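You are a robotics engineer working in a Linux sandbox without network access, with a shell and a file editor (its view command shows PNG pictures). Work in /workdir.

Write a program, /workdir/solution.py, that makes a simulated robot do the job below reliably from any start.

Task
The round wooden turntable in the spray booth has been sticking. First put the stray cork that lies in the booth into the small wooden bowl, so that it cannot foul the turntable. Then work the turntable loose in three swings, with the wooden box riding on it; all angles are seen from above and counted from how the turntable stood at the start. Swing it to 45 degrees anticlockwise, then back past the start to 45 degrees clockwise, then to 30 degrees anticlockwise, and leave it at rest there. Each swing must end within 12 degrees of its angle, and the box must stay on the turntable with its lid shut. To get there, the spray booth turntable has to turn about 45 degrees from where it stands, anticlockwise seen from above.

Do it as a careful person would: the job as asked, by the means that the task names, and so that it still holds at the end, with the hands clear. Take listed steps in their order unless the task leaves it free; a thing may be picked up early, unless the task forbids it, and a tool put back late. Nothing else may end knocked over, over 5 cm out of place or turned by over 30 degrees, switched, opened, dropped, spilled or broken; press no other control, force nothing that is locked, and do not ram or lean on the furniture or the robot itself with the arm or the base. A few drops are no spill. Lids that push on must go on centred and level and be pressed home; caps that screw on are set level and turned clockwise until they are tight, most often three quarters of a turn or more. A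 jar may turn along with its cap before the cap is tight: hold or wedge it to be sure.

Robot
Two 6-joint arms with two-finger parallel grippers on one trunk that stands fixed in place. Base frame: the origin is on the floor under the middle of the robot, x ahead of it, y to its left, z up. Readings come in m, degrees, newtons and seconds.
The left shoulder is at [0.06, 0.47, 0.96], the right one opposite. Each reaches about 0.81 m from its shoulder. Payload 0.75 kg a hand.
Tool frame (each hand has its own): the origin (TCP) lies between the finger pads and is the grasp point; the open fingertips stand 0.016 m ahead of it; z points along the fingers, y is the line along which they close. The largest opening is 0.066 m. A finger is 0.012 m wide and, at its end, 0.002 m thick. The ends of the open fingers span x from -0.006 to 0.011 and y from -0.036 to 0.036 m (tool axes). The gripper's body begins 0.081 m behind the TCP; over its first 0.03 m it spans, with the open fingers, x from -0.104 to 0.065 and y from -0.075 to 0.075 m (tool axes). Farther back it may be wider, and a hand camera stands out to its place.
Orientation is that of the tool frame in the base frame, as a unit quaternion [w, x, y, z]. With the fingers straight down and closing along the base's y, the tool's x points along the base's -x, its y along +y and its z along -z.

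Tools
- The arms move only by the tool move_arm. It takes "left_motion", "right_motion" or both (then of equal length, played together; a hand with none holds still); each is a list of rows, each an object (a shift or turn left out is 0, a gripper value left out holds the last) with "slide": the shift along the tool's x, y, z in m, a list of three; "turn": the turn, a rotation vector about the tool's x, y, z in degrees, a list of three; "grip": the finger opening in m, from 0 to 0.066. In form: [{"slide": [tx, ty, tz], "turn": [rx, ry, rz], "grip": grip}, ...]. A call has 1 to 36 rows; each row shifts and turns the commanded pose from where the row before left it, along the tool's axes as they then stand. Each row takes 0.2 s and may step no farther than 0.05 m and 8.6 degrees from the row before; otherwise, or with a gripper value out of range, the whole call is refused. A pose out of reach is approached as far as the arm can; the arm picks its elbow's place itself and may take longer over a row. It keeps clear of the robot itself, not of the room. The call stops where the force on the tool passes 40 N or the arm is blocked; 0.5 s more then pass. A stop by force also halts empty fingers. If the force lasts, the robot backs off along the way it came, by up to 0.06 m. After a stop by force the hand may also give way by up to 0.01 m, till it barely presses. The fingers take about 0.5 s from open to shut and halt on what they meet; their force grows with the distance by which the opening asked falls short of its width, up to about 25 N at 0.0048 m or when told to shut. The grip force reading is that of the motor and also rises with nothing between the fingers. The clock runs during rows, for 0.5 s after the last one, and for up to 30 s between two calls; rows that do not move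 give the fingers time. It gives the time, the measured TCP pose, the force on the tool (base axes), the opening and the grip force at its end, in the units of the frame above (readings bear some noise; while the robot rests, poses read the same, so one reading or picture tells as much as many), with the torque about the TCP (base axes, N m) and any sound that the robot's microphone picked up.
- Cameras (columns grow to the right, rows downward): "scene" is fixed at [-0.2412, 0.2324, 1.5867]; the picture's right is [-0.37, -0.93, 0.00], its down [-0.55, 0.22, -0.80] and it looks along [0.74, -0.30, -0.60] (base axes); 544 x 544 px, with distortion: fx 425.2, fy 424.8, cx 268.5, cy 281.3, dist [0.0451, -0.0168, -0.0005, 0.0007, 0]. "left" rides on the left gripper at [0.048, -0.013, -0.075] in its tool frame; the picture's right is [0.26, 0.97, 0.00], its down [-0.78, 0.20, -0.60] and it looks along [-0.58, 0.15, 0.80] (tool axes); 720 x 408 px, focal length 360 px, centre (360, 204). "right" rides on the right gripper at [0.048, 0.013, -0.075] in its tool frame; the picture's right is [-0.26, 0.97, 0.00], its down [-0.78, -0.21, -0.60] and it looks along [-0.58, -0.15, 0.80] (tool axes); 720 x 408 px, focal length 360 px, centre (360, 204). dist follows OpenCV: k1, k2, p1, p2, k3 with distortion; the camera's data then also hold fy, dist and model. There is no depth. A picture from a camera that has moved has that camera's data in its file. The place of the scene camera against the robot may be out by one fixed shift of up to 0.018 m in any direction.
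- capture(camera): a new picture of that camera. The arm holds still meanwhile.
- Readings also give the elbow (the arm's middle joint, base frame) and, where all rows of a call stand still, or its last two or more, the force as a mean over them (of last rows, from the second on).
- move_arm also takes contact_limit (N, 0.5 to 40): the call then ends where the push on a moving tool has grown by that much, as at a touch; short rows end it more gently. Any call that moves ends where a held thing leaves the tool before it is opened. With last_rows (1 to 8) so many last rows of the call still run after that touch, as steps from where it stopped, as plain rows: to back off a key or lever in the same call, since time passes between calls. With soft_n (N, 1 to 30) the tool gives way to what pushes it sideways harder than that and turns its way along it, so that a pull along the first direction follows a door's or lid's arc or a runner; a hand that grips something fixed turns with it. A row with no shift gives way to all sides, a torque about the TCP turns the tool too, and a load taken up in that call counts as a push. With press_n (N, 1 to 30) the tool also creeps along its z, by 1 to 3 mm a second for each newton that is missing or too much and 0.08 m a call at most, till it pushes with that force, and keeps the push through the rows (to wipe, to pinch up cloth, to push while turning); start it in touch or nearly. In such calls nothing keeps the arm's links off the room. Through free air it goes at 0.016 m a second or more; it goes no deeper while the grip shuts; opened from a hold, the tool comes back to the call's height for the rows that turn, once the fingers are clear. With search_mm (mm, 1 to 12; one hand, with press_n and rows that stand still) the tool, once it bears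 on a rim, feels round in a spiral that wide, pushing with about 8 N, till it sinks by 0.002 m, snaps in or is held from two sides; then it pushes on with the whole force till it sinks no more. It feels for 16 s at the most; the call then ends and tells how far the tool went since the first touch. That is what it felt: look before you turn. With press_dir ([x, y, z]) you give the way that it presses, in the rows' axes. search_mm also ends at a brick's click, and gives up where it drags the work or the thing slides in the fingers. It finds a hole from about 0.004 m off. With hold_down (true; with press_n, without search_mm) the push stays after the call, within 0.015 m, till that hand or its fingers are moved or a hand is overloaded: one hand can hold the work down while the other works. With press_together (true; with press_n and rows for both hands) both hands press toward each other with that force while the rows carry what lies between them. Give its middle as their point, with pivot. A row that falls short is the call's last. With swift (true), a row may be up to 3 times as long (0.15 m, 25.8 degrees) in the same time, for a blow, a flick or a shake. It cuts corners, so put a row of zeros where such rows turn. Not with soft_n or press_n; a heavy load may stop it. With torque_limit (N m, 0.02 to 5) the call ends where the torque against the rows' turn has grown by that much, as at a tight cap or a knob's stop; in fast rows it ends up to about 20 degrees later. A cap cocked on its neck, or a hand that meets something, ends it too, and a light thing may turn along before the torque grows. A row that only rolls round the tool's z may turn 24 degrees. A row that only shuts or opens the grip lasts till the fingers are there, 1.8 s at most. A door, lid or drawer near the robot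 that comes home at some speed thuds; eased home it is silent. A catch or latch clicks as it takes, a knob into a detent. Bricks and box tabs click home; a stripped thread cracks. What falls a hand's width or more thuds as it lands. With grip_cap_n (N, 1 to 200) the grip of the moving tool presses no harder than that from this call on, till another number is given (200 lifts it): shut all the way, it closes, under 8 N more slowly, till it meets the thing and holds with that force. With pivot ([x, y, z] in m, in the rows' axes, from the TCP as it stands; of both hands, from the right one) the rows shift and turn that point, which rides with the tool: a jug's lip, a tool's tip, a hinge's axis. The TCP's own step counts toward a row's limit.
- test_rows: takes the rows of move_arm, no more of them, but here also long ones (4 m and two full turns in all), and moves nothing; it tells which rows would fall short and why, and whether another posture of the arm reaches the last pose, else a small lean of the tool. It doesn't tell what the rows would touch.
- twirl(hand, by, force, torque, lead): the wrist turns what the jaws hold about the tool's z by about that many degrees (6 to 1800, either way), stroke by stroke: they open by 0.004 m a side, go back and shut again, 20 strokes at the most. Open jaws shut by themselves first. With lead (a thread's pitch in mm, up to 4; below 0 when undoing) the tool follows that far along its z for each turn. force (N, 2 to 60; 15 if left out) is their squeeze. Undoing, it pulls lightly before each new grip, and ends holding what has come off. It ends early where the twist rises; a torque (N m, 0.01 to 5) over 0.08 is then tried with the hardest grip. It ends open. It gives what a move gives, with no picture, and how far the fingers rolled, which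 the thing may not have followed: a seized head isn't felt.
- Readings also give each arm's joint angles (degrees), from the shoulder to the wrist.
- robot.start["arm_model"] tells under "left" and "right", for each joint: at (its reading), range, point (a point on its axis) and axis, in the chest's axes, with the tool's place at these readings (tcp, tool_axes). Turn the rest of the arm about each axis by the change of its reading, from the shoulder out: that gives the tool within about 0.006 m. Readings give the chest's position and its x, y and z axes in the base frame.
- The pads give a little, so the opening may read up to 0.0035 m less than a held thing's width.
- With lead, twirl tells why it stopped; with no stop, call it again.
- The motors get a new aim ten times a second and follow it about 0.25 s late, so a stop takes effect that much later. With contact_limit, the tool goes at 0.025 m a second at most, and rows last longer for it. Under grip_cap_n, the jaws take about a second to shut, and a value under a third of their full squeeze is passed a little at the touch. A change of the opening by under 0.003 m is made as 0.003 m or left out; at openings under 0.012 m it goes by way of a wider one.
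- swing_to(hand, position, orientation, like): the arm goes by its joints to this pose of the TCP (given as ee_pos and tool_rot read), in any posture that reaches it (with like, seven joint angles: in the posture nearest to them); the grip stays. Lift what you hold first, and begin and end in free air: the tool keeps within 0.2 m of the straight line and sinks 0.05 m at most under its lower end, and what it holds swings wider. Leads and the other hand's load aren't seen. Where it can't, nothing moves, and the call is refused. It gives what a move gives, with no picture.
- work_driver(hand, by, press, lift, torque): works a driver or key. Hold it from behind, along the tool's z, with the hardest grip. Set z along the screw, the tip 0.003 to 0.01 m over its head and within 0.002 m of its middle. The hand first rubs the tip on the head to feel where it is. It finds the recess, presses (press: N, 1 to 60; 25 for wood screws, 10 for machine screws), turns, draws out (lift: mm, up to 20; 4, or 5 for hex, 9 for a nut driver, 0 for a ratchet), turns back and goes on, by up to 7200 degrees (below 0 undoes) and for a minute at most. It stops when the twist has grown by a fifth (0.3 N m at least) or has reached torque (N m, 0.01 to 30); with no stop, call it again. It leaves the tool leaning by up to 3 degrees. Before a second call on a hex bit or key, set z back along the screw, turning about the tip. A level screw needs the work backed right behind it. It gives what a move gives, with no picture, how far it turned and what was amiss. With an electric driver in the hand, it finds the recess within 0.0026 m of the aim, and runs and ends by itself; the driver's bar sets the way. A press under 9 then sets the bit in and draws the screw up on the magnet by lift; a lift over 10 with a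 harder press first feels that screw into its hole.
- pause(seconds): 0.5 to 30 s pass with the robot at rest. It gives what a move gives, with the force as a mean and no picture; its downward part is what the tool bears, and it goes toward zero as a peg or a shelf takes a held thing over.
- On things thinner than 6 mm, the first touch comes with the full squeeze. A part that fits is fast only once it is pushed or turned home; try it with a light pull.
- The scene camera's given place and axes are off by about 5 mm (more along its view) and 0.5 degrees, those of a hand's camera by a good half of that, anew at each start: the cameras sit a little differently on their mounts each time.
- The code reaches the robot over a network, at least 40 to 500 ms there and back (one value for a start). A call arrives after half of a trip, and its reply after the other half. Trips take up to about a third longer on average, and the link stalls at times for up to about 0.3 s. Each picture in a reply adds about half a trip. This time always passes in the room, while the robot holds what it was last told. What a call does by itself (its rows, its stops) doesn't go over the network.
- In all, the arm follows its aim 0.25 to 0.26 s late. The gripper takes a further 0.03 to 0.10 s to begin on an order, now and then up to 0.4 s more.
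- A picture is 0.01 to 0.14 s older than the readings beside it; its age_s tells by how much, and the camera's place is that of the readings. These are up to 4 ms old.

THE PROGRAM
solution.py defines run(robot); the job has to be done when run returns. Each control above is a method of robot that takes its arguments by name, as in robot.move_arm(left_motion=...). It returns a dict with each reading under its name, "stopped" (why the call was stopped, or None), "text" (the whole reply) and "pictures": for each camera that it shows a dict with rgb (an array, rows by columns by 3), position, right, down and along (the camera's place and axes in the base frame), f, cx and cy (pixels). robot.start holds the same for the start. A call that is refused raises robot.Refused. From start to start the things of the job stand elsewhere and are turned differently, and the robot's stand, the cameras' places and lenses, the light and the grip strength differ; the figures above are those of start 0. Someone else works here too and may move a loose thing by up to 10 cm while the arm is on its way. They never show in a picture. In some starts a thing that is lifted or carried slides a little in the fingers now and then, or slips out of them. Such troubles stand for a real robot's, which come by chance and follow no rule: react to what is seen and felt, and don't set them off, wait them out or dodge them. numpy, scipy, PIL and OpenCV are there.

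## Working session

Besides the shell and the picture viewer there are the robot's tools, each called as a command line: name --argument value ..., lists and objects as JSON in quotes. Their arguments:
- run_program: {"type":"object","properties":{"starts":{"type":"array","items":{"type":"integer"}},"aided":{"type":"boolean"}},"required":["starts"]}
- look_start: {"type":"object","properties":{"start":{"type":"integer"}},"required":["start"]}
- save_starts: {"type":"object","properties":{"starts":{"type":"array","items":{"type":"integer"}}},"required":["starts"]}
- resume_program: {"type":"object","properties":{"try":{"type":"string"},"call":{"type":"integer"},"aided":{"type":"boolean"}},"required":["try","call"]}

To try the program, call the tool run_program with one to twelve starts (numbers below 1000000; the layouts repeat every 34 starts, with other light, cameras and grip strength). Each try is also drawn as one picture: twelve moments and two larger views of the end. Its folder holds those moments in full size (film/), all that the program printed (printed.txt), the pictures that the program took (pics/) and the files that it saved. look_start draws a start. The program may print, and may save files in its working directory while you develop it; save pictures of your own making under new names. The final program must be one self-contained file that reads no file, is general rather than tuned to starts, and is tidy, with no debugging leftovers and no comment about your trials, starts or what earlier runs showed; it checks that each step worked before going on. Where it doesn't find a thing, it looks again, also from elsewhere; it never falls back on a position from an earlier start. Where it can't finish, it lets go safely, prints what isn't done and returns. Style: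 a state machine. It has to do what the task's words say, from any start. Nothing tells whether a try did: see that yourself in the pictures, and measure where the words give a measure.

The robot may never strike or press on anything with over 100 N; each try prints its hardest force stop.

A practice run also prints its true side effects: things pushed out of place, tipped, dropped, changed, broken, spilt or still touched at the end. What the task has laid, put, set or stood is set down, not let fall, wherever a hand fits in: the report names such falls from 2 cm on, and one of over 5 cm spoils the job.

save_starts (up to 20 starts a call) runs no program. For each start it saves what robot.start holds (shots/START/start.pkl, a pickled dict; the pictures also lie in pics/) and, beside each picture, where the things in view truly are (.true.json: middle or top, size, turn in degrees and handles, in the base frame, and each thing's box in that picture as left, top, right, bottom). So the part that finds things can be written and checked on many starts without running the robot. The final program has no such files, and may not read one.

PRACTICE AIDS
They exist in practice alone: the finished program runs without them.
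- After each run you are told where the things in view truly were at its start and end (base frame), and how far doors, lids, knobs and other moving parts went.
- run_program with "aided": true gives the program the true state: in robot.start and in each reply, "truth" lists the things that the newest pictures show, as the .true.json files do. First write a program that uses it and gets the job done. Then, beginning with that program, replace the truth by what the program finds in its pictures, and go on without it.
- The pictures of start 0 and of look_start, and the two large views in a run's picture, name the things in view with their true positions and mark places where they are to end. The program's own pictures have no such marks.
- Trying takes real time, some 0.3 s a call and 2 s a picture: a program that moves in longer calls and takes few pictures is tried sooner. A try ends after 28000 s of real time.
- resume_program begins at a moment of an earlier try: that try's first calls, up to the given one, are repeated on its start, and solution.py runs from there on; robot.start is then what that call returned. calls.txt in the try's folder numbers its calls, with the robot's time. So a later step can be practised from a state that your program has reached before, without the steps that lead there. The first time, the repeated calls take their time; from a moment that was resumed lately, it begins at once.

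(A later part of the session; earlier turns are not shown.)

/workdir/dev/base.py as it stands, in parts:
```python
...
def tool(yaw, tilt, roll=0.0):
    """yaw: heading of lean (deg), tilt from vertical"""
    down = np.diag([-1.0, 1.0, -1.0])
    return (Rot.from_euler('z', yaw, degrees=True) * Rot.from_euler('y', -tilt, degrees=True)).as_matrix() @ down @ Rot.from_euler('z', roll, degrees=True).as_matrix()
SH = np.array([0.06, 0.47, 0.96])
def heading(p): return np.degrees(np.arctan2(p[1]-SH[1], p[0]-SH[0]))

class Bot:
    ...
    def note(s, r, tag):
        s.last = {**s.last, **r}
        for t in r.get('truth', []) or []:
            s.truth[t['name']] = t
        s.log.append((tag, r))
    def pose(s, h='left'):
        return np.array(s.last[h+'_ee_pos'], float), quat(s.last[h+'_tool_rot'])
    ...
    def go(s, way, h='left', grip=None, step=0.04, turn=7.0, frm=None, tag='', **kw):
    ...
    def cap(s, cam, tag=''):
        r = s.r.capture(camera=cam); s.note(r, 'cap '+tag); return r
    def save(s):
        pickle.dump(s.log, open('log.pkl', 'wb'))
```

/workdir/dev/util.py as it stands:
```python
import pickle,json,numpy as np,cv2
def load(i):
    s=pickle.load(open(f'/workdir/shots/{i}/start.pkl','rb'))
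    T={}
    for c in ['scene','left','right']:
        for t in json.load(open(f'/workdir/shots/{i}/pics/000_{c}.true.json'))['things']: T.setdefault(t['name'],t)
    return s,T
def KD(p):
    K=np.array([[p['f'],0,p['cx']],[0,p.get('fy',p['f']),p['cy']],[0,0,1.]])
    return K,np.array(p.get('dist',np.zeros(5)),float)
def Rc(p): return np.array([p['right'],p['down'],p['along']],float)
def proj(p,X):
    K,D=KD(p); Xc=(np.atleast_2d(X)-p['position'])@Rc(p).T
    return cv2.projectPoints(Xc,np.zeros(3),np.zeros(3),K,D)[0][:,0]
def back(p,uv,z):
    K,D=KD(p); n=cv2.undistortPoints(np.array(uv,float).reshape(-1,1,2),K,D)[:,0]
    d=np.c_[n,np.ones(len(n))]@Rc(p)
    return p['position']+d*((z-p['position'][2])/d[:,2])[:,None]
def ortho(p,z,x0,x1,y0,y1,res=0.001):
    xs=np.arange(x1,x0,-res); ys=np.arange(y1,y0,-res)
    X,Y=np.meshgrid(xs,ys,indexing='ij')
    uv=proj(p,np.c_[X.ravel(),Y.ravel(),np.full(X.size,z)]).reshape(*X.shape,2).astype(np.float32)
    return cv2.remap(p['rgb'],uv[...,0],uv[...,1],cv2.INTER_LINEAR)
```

View /workdir/runs/003_start16/film.png

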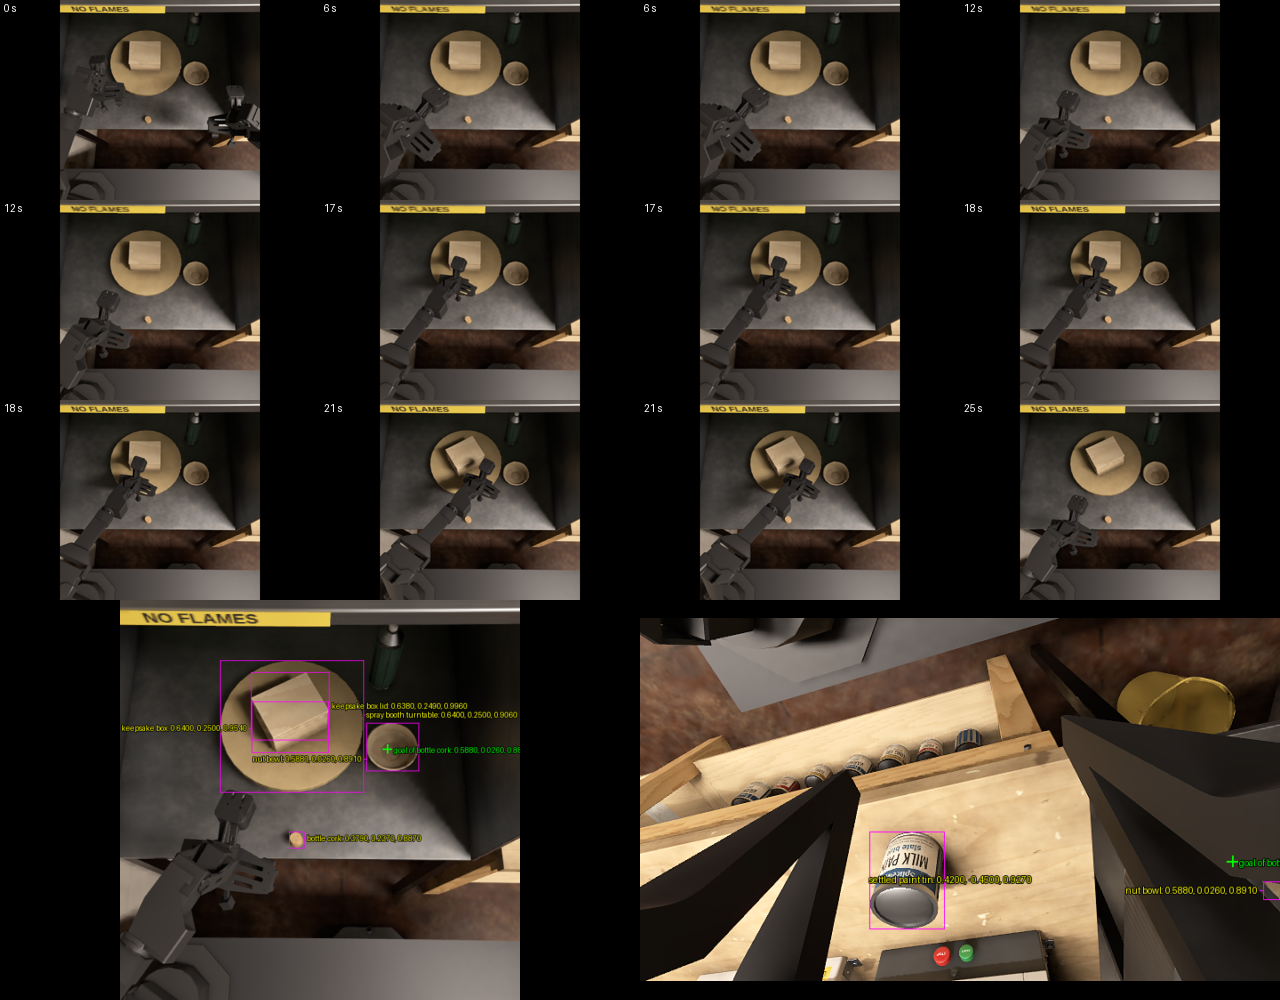

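```bash
cd /workdir && cat >> dev/util.py <<'EOF'
def circle(c,r,z,n=72):
    a=np.linspace(0,2*np.pi,n,endpoint=False); return np.c_[c[0]+r*np.cos(a),c[1]+r*np.sin(a),np.full(n,z)]
def drawpts(im,p,X,col,closed=True):
    X=np.asarray(X,float)
    ok=((X-p['position'])@p['along'])>0.02
    if ok.sum()<2: return
    uv=proj(p,X[ok]); 
    if np.abs(uv).max()>1e4: return
    cv2.polylines(im,[(uv*16).astype(np.int32)],closed,col,1,cv2.LINE_AA,4)
def overlay(p,T):
    im=p['rgb'].copy()
    if 'spray booth turntable' in T:
        c=T['spray booth turntable']['pivot']; drawpts(im,p,circle(c,0.16,0.918),(0,255,0))
        drawpts(im,p,[[c[0]-0.3,c[1]+y,0.872] for y in np.linspace(-.385,.385,10)],(0,255,0),False)
    if 'nut bowl' in T: drawpts(im,p,circle(T['nut bowl']['centre'],0.057,0.909),(0,255,255))
    if 'bottle cork' in T: drawpts(im,p,circle(T['bottle cork']['centre'],0.016,0.872),(255,0,255))
    return im
def montage(ims,cols,path,scale=1.0):
    h=max(i.shape[0] for i in ims); w=max(i.shape[1] for i in ims)
    rows=(len(ims)+cols-1)//cols
    W=np.zeros((h*rows,w*cols,3),np.uint8)
    for k,i in enumerate(ims): W[h*(k//cols):h*(k//cols)+i.shape[0],w*(k%cols):w*(k%cols)+i.shape[1]]=i
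    if scale!=1: W=cv2.resize(W,None,fx=scale,fy=scale,interpolation=cv2.INTER_AREA)
    cv2.imwrite(path,W[...,::-1])
EOF
cd dev; python3 -c "
from util import *
L=pickle.load(open('../runs/003_start16/log.pkl','rb'))
s,T=load(16)
ims=[overlay(r['pictures']['left'],T) for t,r in L if 'left' in r.get('pictures',{})]
montage(ims,3,'../pics/a.png',0.75)
print([k for k in L[3][1]])
"
```

```text
['stopped', 'text', 'taken', 'truth', 'pictures']
```

View /workdir/pics/a.png

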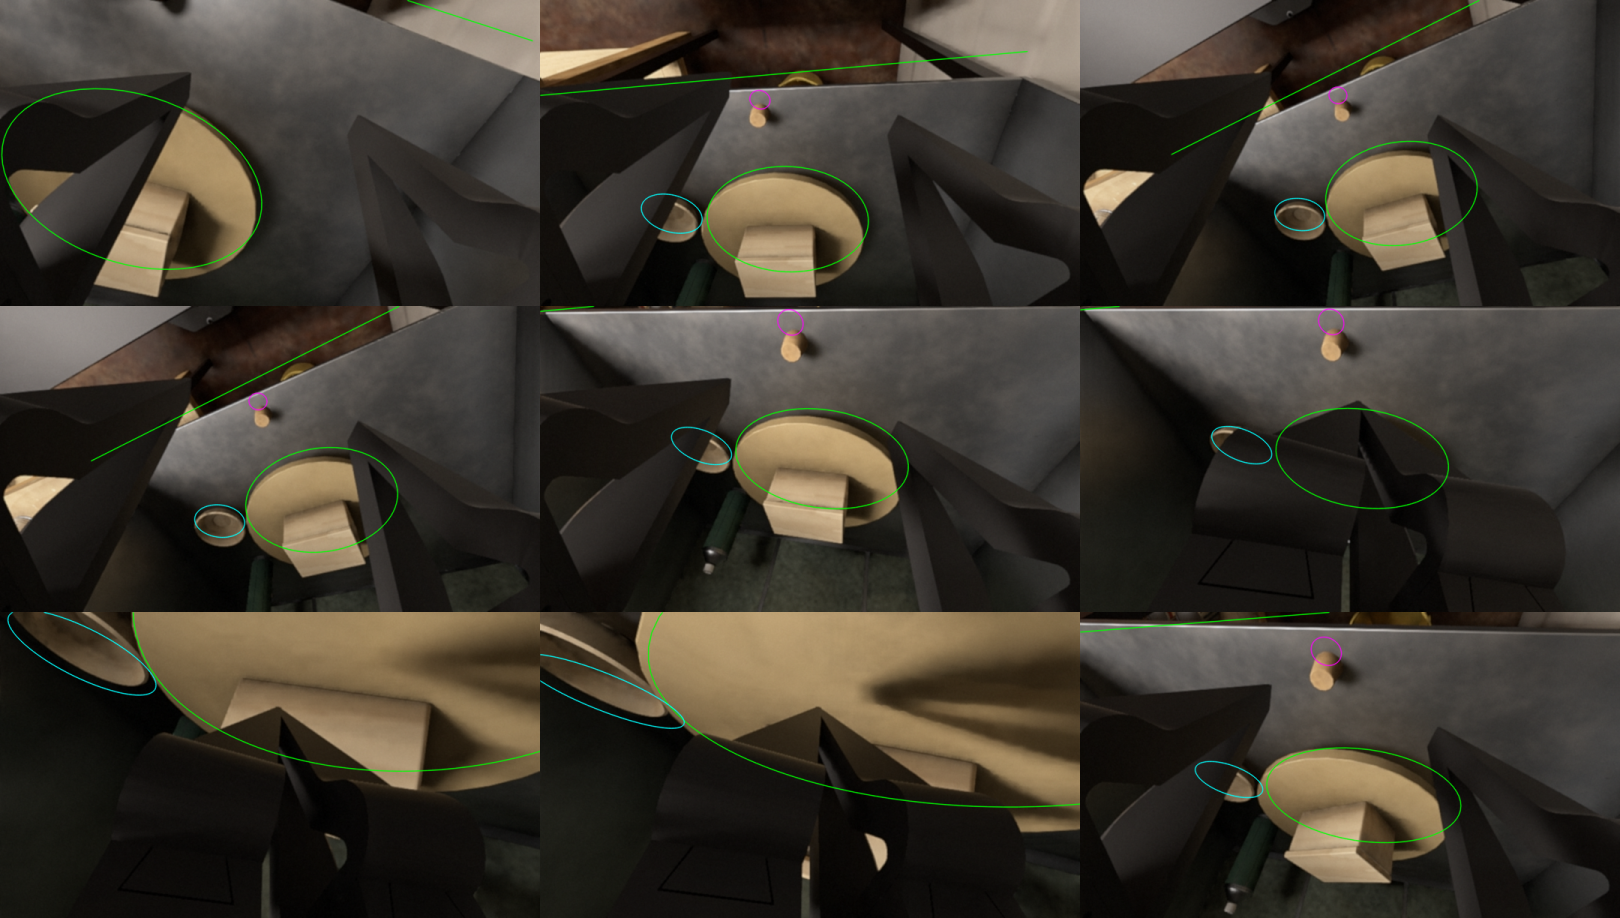

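```bash
cd /workdir/dev; cat > a.py <<'EOF'
from util import *
ims=[]
def warm(rgb):
    f=cv2.GaussianBlur(rgb.astype(np.float32),(0,0),1.0)+6
    return np.log(f[...,0]/f[...,2]), np.log(f[...,0]/f[...,1])
for i in range(24):
    s,T=load(i)
    out=[]
    for cam in ('scene','left'):
        p=s['pictures'][cam]; w,g=warm(p['rgb'])
        c=np.array(T['spray booth turntable']['pivot'])
        def at(X):
            uv=proj(p,X).round().astype(int); ok=(uv[:,0]>=0)&(uv[:,0]<w.shape[1])&(uv[:,1]>=0)&(uv[:,1]<w.shape[0])
            return w[uv[ok,1],uv[ok,0]] if ok.any() else np.array([np.nan])
        X,Y=np.meshgrid(np.linspace(-.27,.0,30),np.linspace(-.35,.35,50)); F=np.c_[X.ravel()+c[0],Y.ravel()+c[1],np.full(X.size,.872)]
        F=F[np.hypot(*(F-c)[:,:2].T)>0.19]
        out.append((np.percentile(at(F),[10,50,85]).round(2).tolist(),np.percentile(at(circle(c,.13,.918)),75).round(2),np.percentile(at(circle(T['nut bowl']['centre'],.03,.895)),[20,70]).round(2).tolist(), round(p['f'])))
        if cam=='scene' and i in (0,5,10,11,17,19): ims.append(cv2.applyColorMap(np.clip((w+.2)*255,0,255).astype(np.uint8),cv2.COLORMAP_TURBO)[:408,:,::-1])
        if cam=='left' and i in (0,1,3,5,7,9): ims.append(cv2.resize(cv2.applyColorMap(np.clip((w+.2)*255,0,255).astype(np.uint8),cv2.COLORMAP_TURBO)[...,::-1],(544,308)))
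    print(i,str(out).replace('np.float32',''))
montage(ims,4,'../pics/a.png',0.75)
EOF
python3 a.py
```

```text
0 [([0.14, 0.2, 0.4], (0.58), [0.5, 0.61], 425), ([0.07, 0.1, 0.16], (0.53), [nan, nan], 360)]
1 [([0.1, 0.13, 0.26], (0.52), [0.26, 0.52], 742), ([0.09, 0.15, 0.27], (0.55), [0.11, 0.26], 360)]
2 [([0.01, 0.05, 0.32], (0.47), [0.44, 0.74], 742), ([-0.04, 0.02, 0.13], (0.42), [-0.01, 0.14], 360)]
3 [([0.04, 0.1, 0.41], (0.5), [0.41, 0.47], 742), ([0.08, 0.15, 0.3], (0.56), [0.12, 0.34], 360)]
4 [([0.05, 0.12, 0.28], (0.5), [0.42, 0.5], 742), ([0.01, 0.06, 0.18], (0.49), [0.04, 0.21], 360)]
5 [([0.04, 0.11, 0.31], (0.48), [0.4, 0.55], 485), ([0.04, 0.09, 0.24], (0.52), [0.09, 0.42], 360)]
6 [([0.04, 0.08, 0.18], (0.53), [0.19, 0.63], 742), ([0.03, 0.08, 0.21], (0.5), [0.23, 0.28], 360)]
7 [([-0.01, 0.03, 0.29], (0.49), [0.43, 0.69], 742), ([-0.08, -0.05, -0.02], (0.4), [nan, nan], 360)]
8 [([0.13, 0.19, 0.41], (0.55), [0.46, 0.57], 516), ([0.1, 0.16, 0.32], (0.55), [0.32, 0.37], 360)]
9 [([0.09, 0.25, 0.4], (0.51), [0.44, 0.57], 742), ([0.11, 0.16, 0.31], (0.56), [0.34, 0.4], 360)]
10 [([0.05, 0.09, 0.29], (0.54), [0.55, 0.72], 742), ([0.1, 0.14, 0.28], (0.57), [0.37, 0.41], 360)]
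11 [([0.15, 0.23, 0.47], (0.58), [0.39, 0.61], 500), ([0.11, 0.17, 0.33], (0.58), [0.34, 0.39], 360)]
12 [([0.08, 0.12, 0.35], (0.53), [0.1, 0.69], 740), ([0.07, 0.13, 0.27], (0.54), [0.24, 0.28], 360)]
13 [([0.09, 0.17, 0.37], (0.47), [0.42, 0.53], 716), ([0.1, 0.17, 0.33], (0.56), [nan, nan], 360)]
14 [([-0.08, -0.04, 0.26], (0.41), [0.28, 0.36], 609), ([-0.05, 0.0, 0.13], (0.44), [-0.02, 0.14], 360)]
15 [([0.07, 0.15, 0.42], (0.48), [0.39, 0.46], 545), ([0.07, 0.13, 0.27], (0.55), [0.25, 0.3], 360)]
16 [([0.07, 0.11, 0.26], (0.56), [0.45, 0.56], 604), ([0.06, 0.09, 0.13], (0.51), [nan, nan], 360)]
17 [([0.06, 0.1, 0.33], (0.48), [0.62, 0.75], 575), ([0.09, 0.14, 0.24], (0.58), [0.34, 0.55], 360)]
18 [([-0.01, 0.04, 0.21], (0.47), [0.39, 0.59], 742), ([0.02, 0.07, 0.21], (0.5), [0.05, 0.49], 360)]
19 [([0.04, 0.09, 0.28], (0.49), [0.36, 0.39], 425), ([0.05, 0.09, 0.14], (0.53), [nan, nan], 360)]
20 [([0.07, 0.12, 0.38], (0.51), [0.44, 0.52], 690), ([0.06, 0.13, 0.3], (0.52), [0.11, 0.33], 360)]
21 [([0.01, 0.05, 0.22], (0.49), [0.36, 0.46], 650), ([0.01, 0.08, 0.21], (0.45), [0.2, 0.23], 360)]
22 [([0.0, 0.03, 0.24], (0.46), [0.57, 0.73], 680), ([0.07, 0.15, 0.33], (0.55), [0.3, 0.37], 360)]
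23 [([0.05, 0.14, 0.41], (0.47), [0.39, 0.48], 592), ([-0.0, 0.05, 0.2], (0.47), [0.21, 0.25], 360)]
```

View /workdir/pics/a.png

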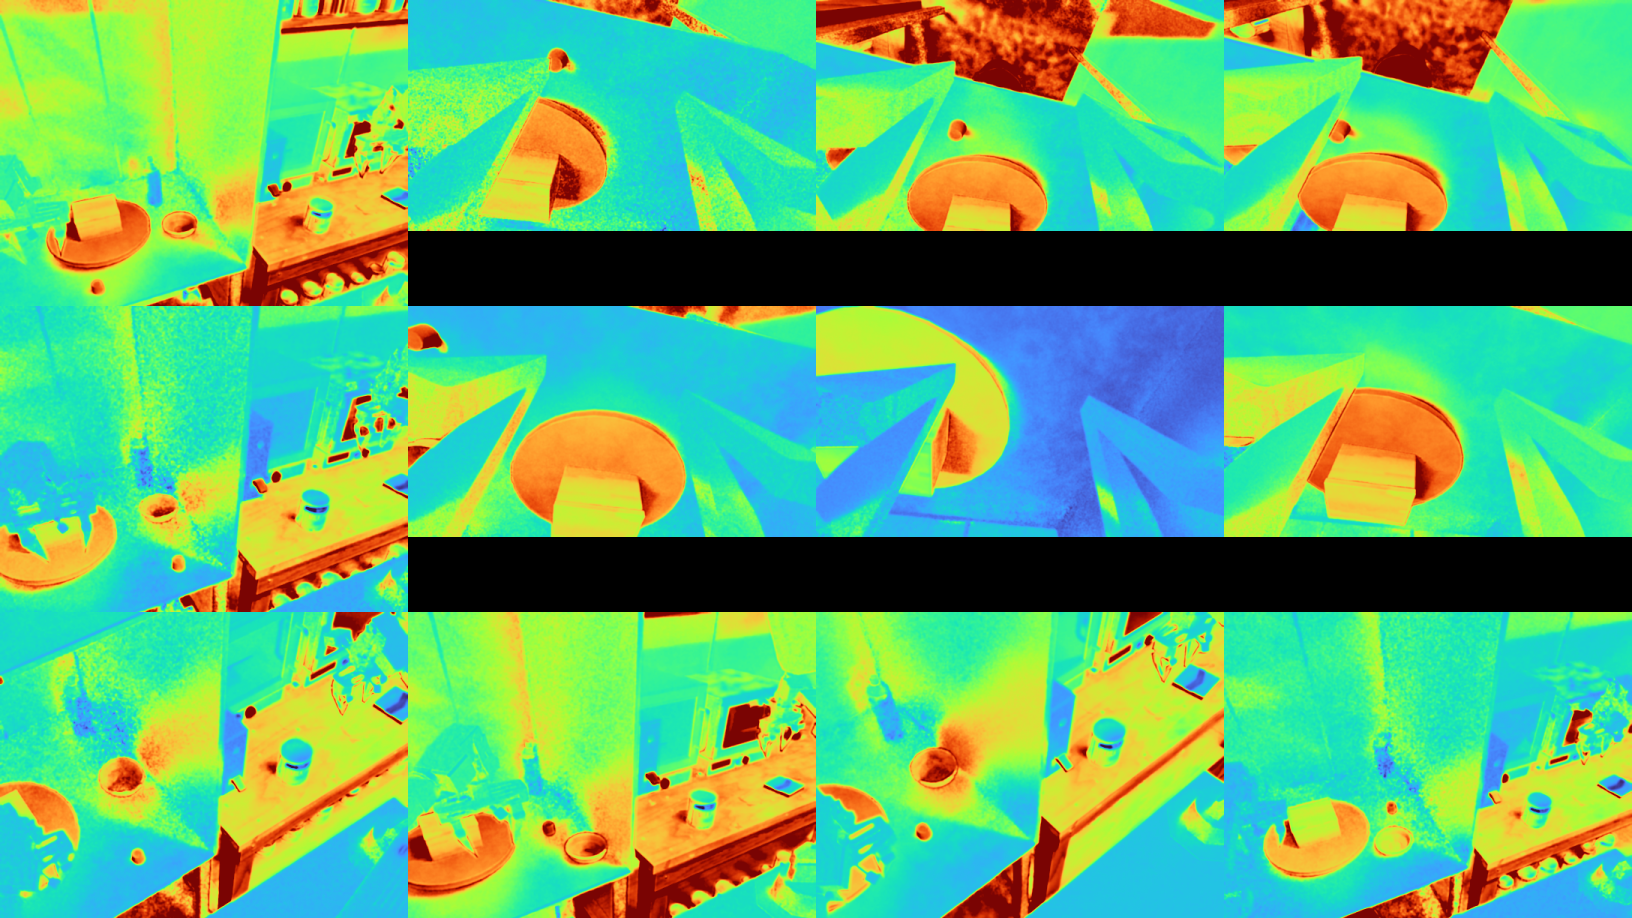

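```bash
cd /workdir/dev; cat > a.py <<'EOF'
from util import *
ims=[]
def warm(rgb):
    f=cv2.GaussianBlur(rgb.astype(np.float32),(0,0),1.0)
    ratio=(f[...,0]+3)/(f[...,2]+3)
    lit=f.mean(2)>30
    k=np.percentile(ratio[lit],25)
    return (f[...,0]-k*f[...,2])/(f[...,0]+90)
for i in range(24):
    s,T=load(i)
    for cam in ('scene','left'):
        p=s['pictures'][cam]; w=warm(p['rgb'])
        v=cv2.applyColorMap(np.clip((w+.05)*255/.35,0,255).astype(np.uint8),cv2.COLORMAP_TURBO)[...,::-1]
        if cam=='scene' and i in (0,5,10,11,17,19): ims.append(v[100:408])
        if cam=='left' and i in (0,1,3,5,7,9): ims.append(cv2.resize(v,(544,308)))
montage(ims,4,'../pics/a.png',0.75)
EOF
python3 a.py
```

```text
(no output)
```

View /workdir/pics/a.png

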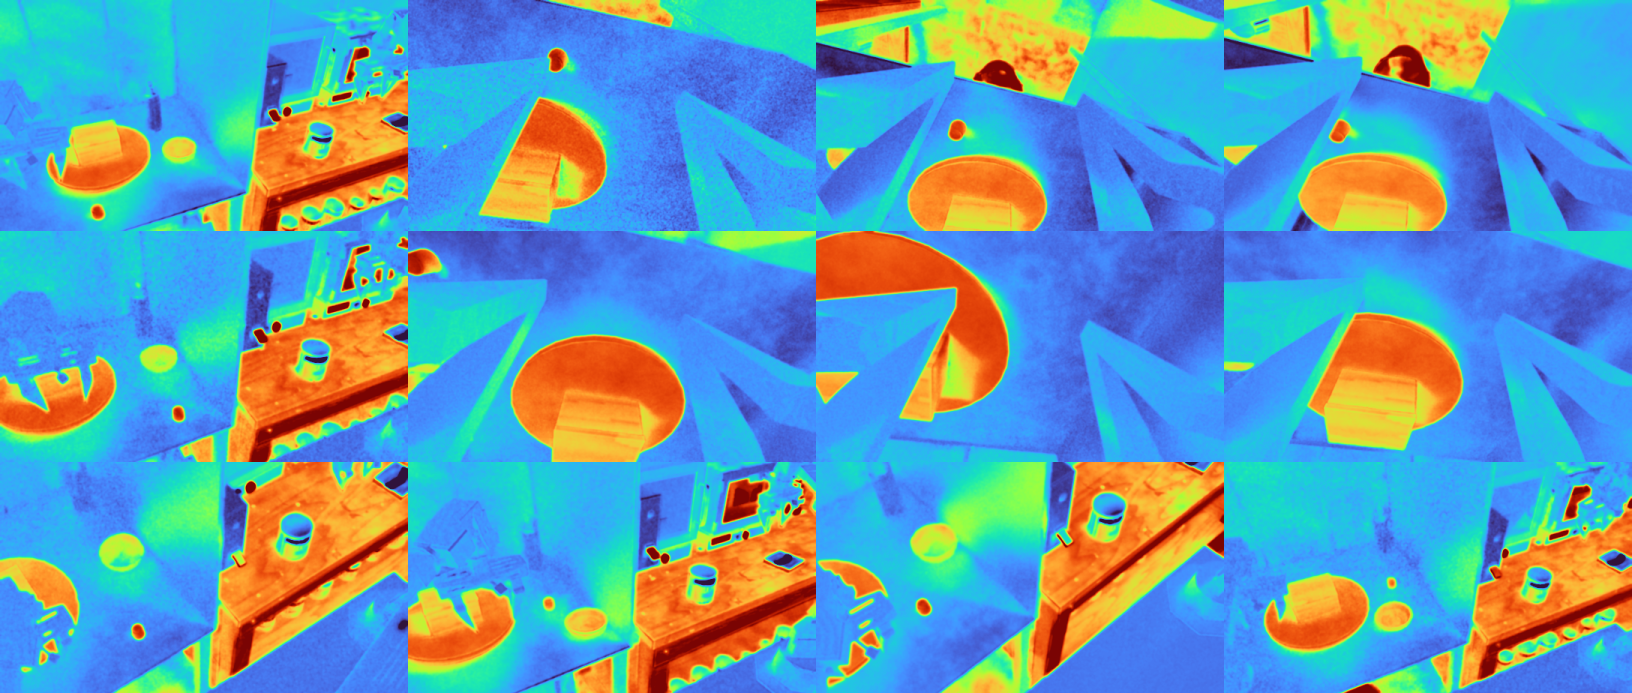

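```bash
cd /workdir && cat > dev/e2.py <<'EOF'
FLOOR, TOP = 0.872, 0.918
def reach(p, R):
    w = p - 0.2*R[:, 2] - SH
    d = np.linalg.norm(w)
    if d > 0.6: return d, 0
    r = np.hypot(w[0], w[1])
    el = np.arctan2(w[2], r) - np.arccos((0.3**2 + d*d - 0.306**2)/(2*0.3*d))
    fore = np.array([w[0]/r*np.cos(el), w[1]/r*np.cos(el), np.sin(el)])
    return d, np.degrees(np.arccos(np.clip(fore @ R[:, 2], -1, 1)))
def least_tilt(p, lo):
    for t in np.arange(lo, 70, 2.5):
        if reach(np.array(p), tool(heading(p), t))[0] < 0.592: return t
    return 70
def to(b, p, R, fix=1, **kw):
    r = b.go([(p, R)], frm=b.pose(), **kw)
    for _ in range(fix):
        if np.linalg.norm(b.pose()[0]-p) > 0.003 and not r['stopped']:
            r = b.go([(p, R)], frm=b.pose(), tag='  fix')
    return r
def run(robot):
    b = Bot(robot)
    try:
        p, R = b.pose('right')
        if p[1] > -0.3:
            b.go([((0.17, p[1]-0.03, 1.15), R), ((0.17, -0.3, 1.15), R)], 'right')
        for pos, tilt, yaw in (((0.3, 0.32, 1.2), 0, -22), ((0.3, 0.25, 1.2), 0, -50), ((0.27, 0.16, 1.17), 0, -65)):
            to(b, np.array(pos), tool(yaw, tilt), fix=0)
            b.cap('left', 'survey')
        b.cap('scene', 'survey')
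        cork = np.array(b.truth['bottle cork']['centre'])
        bowl = np.array(b.truth['nut bowl']['centre'])
        tb = least_tilt((bowl[0], bowl[1], 0.9), 25)
        tc = least_tilt(cork, 20)
        print('tilts', tb, tc)
        R = tool(heading(bowl), tb-10)
        to(b, bowl - R @ [-0.05, 0, 0.14], R, fix=0); b.cap('left', 'bowl open')
        p, R0 = b.pose(); to(b, np.array([p[0], p[1], 1.08]), R0, fix=0)
        R = tool(heading(cork), tc)
        g = cork - R @ [-0.045, 0, 0.11]
        to(b, np.array([g[0], g[1], 1.08]), R, fix=0)
        for off in ([-0.045, 0, 0.11], [0, 0, 0.05], [0, 0, -0.004]):
            cork = np.array(b.truth['bottle cork']['centre'])
            to(b, cork - R @ off, R, step=0.02, tag='cork'); b.cap('left', 'cork')
        r = robot.move_arm(left_motion=[{'grip': 0.0}]); b.note(r, 'grip'); print('gap', r['left_finger_gap'], r['left_grip_force'])
        b.cap('left', 'held')
        p, R = b.pose()
        to(b, p + [0, 0, 0.06], R, step=0.02, tag='lift'); b.cap('left', 'held'); print(b.truth['bottle cork'])
        bowl = np.array(b.truth['nut bowl']['centre'])
        u = np.array([np.cos(np.radians(heading(bowl))), np.sin(np.radians(heading(bowl))), 0])
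        for back in (0.13, 0.08):
            q = bowl - back*u; q[2] = 0.955
            to(b, q, tool(heading(q), least_tilt(q, 20)), step=0.025, tag='carry'); b.cap('left', 'bowl held'); print(b.truth['bottle cork'])
        bowl = np.array(b.truth['nut bowl']['centre'])
        tb = least_tilt((bowl[0], bowl[1], 0.9), 25)
        R = tool(heading(bowl), tb)
        to(b, np.array([bowl[0], bowl[1], 0.945]), R, step=0.025, tag='over'); b.cap('left', 'bowl held'); print(b.truth['bottle cork'])
        to(b, np.array([bowl[0], bowl[1], 0.905]), R, step=0.01, tag='in'); b.cap('left', 'bowl held'); print(b.truth['bottle cork'])
        r = robot.move_arm(left_motion=[{'grip': 0.045}]); b.note(r, 'grip')
        p, R = b.pose()
        to(b, p - 0.05*R[:, 2] + [0, 0, 0.02], R, fix=0, step=0.02)
        R = tool(heading(bowl), tb-10)
        to(b, bowl - R @ [-0.05, 0, 0.14], R, fix=0, grip=0.066); b.cap('left', 'bowl after'); print(b.truth['bottle cork'])
        p, R0 = b.pose(); to(b, np.array([p[0], p[1], 1.08]), R0, fix=0)
        c = np.array(b.truth['spray booth turntable']['pivot'])
        a0 = np.radians(heading(c))+np.pi
        def at(a, z, rad=0.135, tilt=25):
            p = np.array([c[0]+rad*np.cos(a0+np.radians(a)), c[1]+rad*np.sin(a0+np.radians(a)), z])
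            return p, tool(heading(p), tilt)
        def look():
            p, R = at(0, 1.16, 0.25, 0)
            to(b, p, tool(heading(c)-8, 0), fix=0, grip=0.066); b.cap('left', 'table')
            return b.truth['spray booth turntable']['now']
        now = look()
        for goal in (45, -45, 30):
            d = goal - now
            to(b, *at(-d/2, 1.02), fix=0, grip=0.0)
            to(b, *at(-d/2, 0.955), tag='hover')
            down = (b.pose()[1].T @ [0, 0, -1]).tolist()
            r = robot.move_arm(left_motion=[{}]*12, press_n=8, press_dir=down); b.note(r, 'press')
            print('press', r['left_ee_pos'], r['left_contact_force'], r['stopped'], r['clock'], r['text'].split('clock')[0])
            z = b.pose()[0][2]
            b.go([at(a, z) for a in np.linspace(-d/2, d/2, int(abs(d)/5)+1)[1:]], frm=b.pose(), press_n=8, press_dir=down, tag='arc')
            b.cap('scene', 'arc'); print('in touch', b.truth['spray booth turntable']['now'])
            p, R = b.pose(); to(b, p+[0, 0, 0.08], R, fix=0, step=0.02)
            now = look(); print('goal', goal, 'now', now, b.truth['keepsake box'])
    finally:
        b.save()
EOF
cat dev/base.py dev/e2.py > solution.py
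```

```text
(no output)
```

run_program --starts '[0,2]' --aided true

```text
start 0: the program ran to its end; ended at 90 s after 67 calls; force stops 0; side effects: none; picture: runs/004_start0/film.png
truly, at the start (base frame, m): bottle cork middle [0.418, 0.292, 0.887], turned -105.0 degrees; nut bowl middle [0.58, -0.005, 0.891], turned 166.0 degrees; spray booth turntable middle [0.64, 0.25, 0.906], turned to 0.0 degrees (shut 0.0, open 360.0); settled paint tin middle [0.42, -0.45, 0.927], turned -90.0 degrees; spray booth fan switch middle [0.331, -0.18, 1.156], turned to -0.0 degrees (shut 0.0, open 50.0); tin shaker door middle [0.629, -0.454, 1.101], turned to 0.0 degrees (shut 0.0, open 110.0); keepsake box lid middle [0.638, 0.25, 0.996], turned to -0.0 degrees (shut 0.0, open 100.0); keepsake box middle [0.64, 0.25, 0.954], turned -90.0 degrees; tin shaker stop button middle [0.634, -0.472, 0.912], slid to -0.0 (shut 0.0, open 0.004); tin shaker start button middle [0.634, -0.428, 0.912], slid to -0.0 (shut 0.0, open 0.004)
truly, at the end (base frame, m): bottle cork middle [0.578, 0.005, 0.894], turned -123.0 degrees; nut bowl middle [0.576, 0.001, 0.891], turned 163.0 degrees; spray booth turntable middle [0.64, 0.25, 0.906], turned to 28.8 degrees (shut 0.0, open 360.0); settled paint tin middle [0.42, -0.45, 0.927], turned -90.0 degrees; spray booth fan switch middle [0.331, -0.18, 1.156], turned to -0.0 degrees (shut 0.0, open 50.0); keepsake box lid middle [0.638, 0.249, 0.996], turned to -0.0 degrees (shut 0.0, open 100.0); keepsake box middle [0.64, 0.25, 0.954], turned -61.0 degrees; tin shaker door middle [0.629, -0.454, 1.101], turned to 0.0 degrees (shut 0.0, open 110.0); tin shaker stop button middle [0.634, -0.472, 0.912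], slid to -0.0 (shut 0.0, open 0.004); tin shaker start button middle [0.634, -0.428, 0.912], slid to -0.0 (shut 0.0, open 0.004)
truly, parts that move: spray booth turntable turns from 0 (shut) to 360 (open) degrees: 0 at the start, -44.6 to 46.8 on the way, 28.8 at the end; spray booth fan switch turns from 0 (shut) to 50 (open) degrees: -0 at the start, -0 to -0 on the way, -0 at the end; tin shaker door turns from 0 (shut) to 110 (open) degrees: 0 at the start, 0 to 0 on the way, 0 at the end; keepsake box lid turns from 0 (shut) to 100 (open) degrees: -0 at the start, -0 to -0 on the way, -0 at the end; tin shaker stop button slides from 0 (shut) to 4 (open) mm: -0 at the start, -0 to -0 on the way, -0 at the end; tin shaker start button slides from 0 (shut) to 4 (open) mm: -0 at the start, -0 to -0 on the way, -0 at the end; lacquer spray can button slides from 0 (shut) to 3 (open) mm: -0 at the start, -0 to -0 on the way, -0 at the end
051 0.2459 0.9368] err [-0.0005  0.0008 -0.0003] [-0.3 -0.7  0.3] F [-10.6, 6.2, 8.9] gap 0.0 stop None t 55.2 pics []
in touch 45.4
 left cmd [0.5046 0.2467 1.0165] err [-0.0024 -0.0013 -0.0361] [ 1.9  3.9 -0.3] F [0.2, 0.1, -9.9] gap 0.0 stop None t 57.1 pics []
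 left cmd [0.4063 0.3387 1.16  ] err [ 0.0003 -0.0004  0.0019] [-0.7 -0.5  0.1] F [-0.5, -1.0, -7.5] gap 0.0659 stop None t 59.1 pics []
goal 45 now 45.2 {'name': 'keepsake box', 'centre': [0.64, 0.25, 0.954], 'size': [0.13, 0.1, 0.073], 'yaw': -45.0, 'tilt': 0, 'foot_top_z': [0.918, 0.991]}
 left cmd [0.517  0.1944 1.02  ] err [-0.0022  0.0032  0.0229] [-0.6 -1.6  0.2] F [3.0, -1.9, 6.4] gap 0.0 stop None t 61.5 pics []
hover left cmd [0.517  0.1944 0.955 ] err [ 0.0013 -0.0006  0.0004] [-0.  -0.6 -0. ] F [3.2, -1.4, 6.1] gap 0.0 stop None t 62.8 pics []
press [0.5196, 0.1903, 0.9363] [4.3, -3.9, 14.3] None 66.0 
arc left cmd [0.5848 0.3732 0.9363] err [0.0009 0.0004 0.0006] [ 0.  -1.4 -0.3] F [-15.1, 1.4, 12.5] gap 0.0 stop None t 70.3 pics []
in touch -44.3
 left cmd [0.5857 0.3736 1.0169] err [-0.0014  0.0004 -0.0417] [0.8 5.1 0.1] F [-2.8, 0.3, -7.8] gap 0.0 stop None t 72.3 pics []
 left cmd [0.4063 0.3387 1.16  ] err [-0.0004 -0.0003 -0.0003] [ 0.3 -0.8  0.4] F [-1.8, 1.4, -9.0] gap 0.0659 stop None t 74.4 pics []
goal -45 now -42.9 {'name': 'keepsake box', 'centre': [0.64, 0.25, 0.954], 'size': [0.13, 0.1, 0.073], 'yaw': -133.0, 'tilt': 0, 'foot_top_z': [0.918, 0.991]}
 left cmd [0.5669 0.3635 1.02  ] err [-0.0033 -0.0016  0.0215] [-0.3 -1.5 -0.6] F [3.2, -1.4, 7.6] gap 0.0 stop None t 76.8 pics []
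hover left cmd [0.5669 0.3635 0.955 ] err [0.0032 0.0003 0.0008] [-0.3 -0.3  0.3] F [3.6, -0.3, 6.3] gap 0.0 stop None t 78.2 pics []
  fix left cmd [0.5669 0.3635 0.955 ] err [ 0.0004  0.001  -0.0045] [-0.2  0.3  0.3] F [6.2, -0.6, 4.3] gap 0.0 stop None t 79.1 pics []
press [0.5707, 0.3663, 0.9369] [6.7, 0.3, 14.9] None 82.3 
arc left cmd [0.51   0.2135 0.9369] err [-0.0016 -0.0029 -0.0005] [-0.9 -0.9 -0.2] F [-12.8, 7.3, 11.7] gap 0.0 stop None t 85.9 pics []
in touch 29.9
 left cmd [0.5084 0.2106 1.0164] err [-0.0016  0.0011 -0.0429] [ 2.7  4.5 -0.1] F [-0.6, 0.5, -8.6] gap 0.0 stop None t 87.8 pics []
 left cmd [0.4063 0.3387 1.16  ] err [-0.001   0.0004  0.0025] [-1.1 -0.5  0.1] F [-1.4, -0.7, -8.4] gap 0.0655 stop None t 90.0 pics []
goal 30 now 28.8 {'name': 'keepsake box', 'centre': [0.64, 0.25, 0.954], 'size': [0.13, 0.1, 0.073], 'yaw': -61.0, 'tilt': 0, 'foot_top_z': [0.918, 0.991]}

start 2: the program ran to its end; ended at 80 s after 70 calls; force stops 0; side effects: none; picture: runs/004_start2/film.png
truly, at the start (base frame, m): bottle cork middle [0.58, 0.046, 0.887], turned -115.0 degrees; nut bowl middle [0.577, -0.079, 0.891], turned -172.0 degrees; spray booth turntable middle [0.74, 0.25, 0.906], turned to 0.0 degrees (shut 0.0, open 360.0); settled paint tin middle [0.52, -0.45, 0.927], turned -90.0 degrees; resin inlay tile middle [0.53, -0.85, 0.888], turned -82.0 degrees; spray booth fan switch middle [0.431, -0.18, 1.156], turned to -0.0 degrees (shut 0.0, open 50.0); tin shaker door middle [0.729, -0.454, 1.101], turned to 0.0 degrees (shut 0.0, open 110.0); curing box door middle [0.729, -0.855, 1.066], turned to 0.0 degrees (shut 0.0, open 110.0); curing box start button middle [0.734, -0.828, 0.906], slid to -0.0 (shut 0.0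, open 0.004)
truly, at the end (base frame, m): bottle cork middle [0.551, -0.053, 0.894], turned -122.0 degrees; nut bowl middle [0.548, -0.051, 0.891], turned -174.0 degrees; spray booth turntable middle [0.74, 0.25, 0.906], turned to 28.2 degrees (shut 0.0, open 360.0); keepsake box lid middle [0.738, 0.249, 0.996], turned to -0.0 degrees (shut 0.0, open 100.0); settled paint tin middle [0.52, -0.45, 0.927], turned -90.0 degrees; keepsake box middle [0.74, 0.25, 0.954], turned -62.0 degrees; resin inlay tile middle [0.53, -0.85, 0.888], turned -82.0 degrees; tin shaker door middle [0.729, -0.454, 1.101], turned to 0.0 degrees (shut 0.0, open 110.0); curing box door middle [0.729, -0.855, 1.066], turned to 0.0 degrees (shut 0.0, open 110.0); curing box start button middle [0.734, -0.828, 0.906], slid to -0.0 (shut 0.0, open 0.004)
truly, parts that move: spray booth turntable turns from 0 (shut) to 360 (open) degrees: 0 at the start, -44.8 to 45.7 on the way, 28.2 at the end; spray booth fan switch turns from 0 (shut) to 50 (open) degrees: -0 at the start, -0 to -0 on the way, -0 at the end; tin shaker door turns from 0 (shut) to 110 (open) degrees: 0 at the start, 0 to 0 on the way, 0 at the end; curing box door turns from 0 (shut) to 110 (open) degrees: 0 at the start, 0 to 0 on the way, 0 at the end; curing box start button slides from 0 (shut) to 4 (open) mm: -0 at the start, -0 to -0 on the way, -0 at the end; keepsake box lid turns from 0 (shut) to 100 (open) degrees: -0 at the start, -0 to -0 on the way, -0 at the end; lacquer spray can button slides from 0 (shut) to 3 (open) mm: -0 at the start, -0 to -0 on the way, -0 at the end
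4 1.0185] err [-0.0011 -0.0005 -0.0212] [ 1.1  2.2 -0.1] F [-17.7, 7.6, -6.8] gap 0.0 stop None t 49.2 pics []
 left cmd [0.5021 0.327  1.16  ] err [ 0.0119 -0.0128 -0.0127] [-1.9 -3.7  0.1] F [-14.3, 3.8, -11.3] gap 0.0659 stop None t 51.0 pics []
goal 45 now 43.9 {'name': 'keepsake box', 'centre': [0.74, 0.25, 0.954], 'size': [0.13, 0.1, 0.073], 'yaw': -46.0, 'tilt': 0, 'foot_top_z': [0.918, 0.991]}
 left cmd [0.6192 0.1897 1.02  ] err [-0.0069  0.0065 -0.0026] [ 0.6  1.6 -0.2] F [-25.1, 13.0, -8.4] gap 0.0 stop None t 53.0 pics []
hover left cmd [0.6192 0.1897 0.955 ] err [ 0.0038 -0.0021  0.0009] [-0.2 -0.5  0.3] F [9.1, -3.6, 5.9] gap 0.0 stop None t 54.0 pics []
  fix left cmd [0.6192 0.1897 0.955 ] err [-0.     -0.0006 -0.0095] [ 0.4  0.6 -0.1] F [15.9, -8.0, 4.7] gap 0.0 stop None t 54.8 pics []
press [0.6208, 0.1856, 0.9386] [19.5, -10.3, 13.3] None 57.8 
arc left cmd [0.6774 0.3696 0.9386] err [ 0.001   0.0025 -0.0007] [-0.2 -1.9 -0.1] F [-18.2, 3.1, 9.7] gap 0.0 stop None t 61.8 pics []
in touch -44.3
 left cmd [0.6784 0.3721 1.0179] err [-0.0008 -0.0006 -0.0248] [0.2 2.8 0. ] F [-30.5, 4.3, -7.2] gap 0.0 stop None t 63.6 pics []
 left cmd [0.5021 0.327  1.16  ] err [ 0.025   0.0072 -0.0237] [-0.7 -3.1  2.8] F [-10.7, 3.3, -4.8] gap 0.0658 stop None t 65.8 pics []
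goal -45 now -43.1 {'name': 'keepsake box', 'centre': [0.74, 0.25, 0.954], 'size': [0.13, 0.1, 0.073], 'yaw': -133.0, 'tilt': 0, 'foot_top_z': [0.918, 0.991]}
 left cmd [0.6616 0.3599 1.02  ] err [-0.0032 -0.005   0.0042] [-0.1 -0.2 -0.9] F [7.4, -2.6, 5.8] gap 0.0 stop None t 67.7 pics []
hover left cmd [0.6616 0.3599 0.955 ] err [ 0.0021 -0.0014  0.0024] [-0.2 -0.5 -0. ] F [1.0, -1.3, 5.8] gap 0.0 stop None t 68.8 pics []
  fix left cmd [0.6616 0.3599 0.955 ] err [ 0.0009  0.0001 -0.0011] [ 0.  -0.   0.3] F [-2.2, -0.9, 3.6] gap 0.0 stop None t 69.6 pics []
press [0.6657, 0.363, 0.9383] [10.7, -1.4, 11.7] None 72.6 
arc left cmd [0.6121 0.2069 0.9383] err [-0.0009 -0.0002  0.0001] [-0.7 -0.9  0.4] F [-15.3, 7.7, 9.6] gap 0.0 stop None t 76.0 pics []
in touch 28.9
 left cmd [0.6112 0.2067 1.0184] err [-0.0004  0.0006 -0.0242] [ 1.3  2.4 -0.1] F [-22.4, 11.9, -6.6] gap 0.0 stop None t 77.7 pics []
 left cmd [0.5021 0.327  1.16  ] err [ 0.0137 -0.0157 -0.0199] [-1.7 -2.7  0. ] F [-3.9, -0.3, -5.5] gap 0.0659 stop None t 79.6 pics []
goal 30 now 28.2 {'name': 'keepsake box', 'centre': [0.74, 0.25, 0.954], 'size': [0.13, 0.1, 0.073], 'yaw': -62.0, 'tilt': 0, 'foot_top_z': [0.918, 0.991]}
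```

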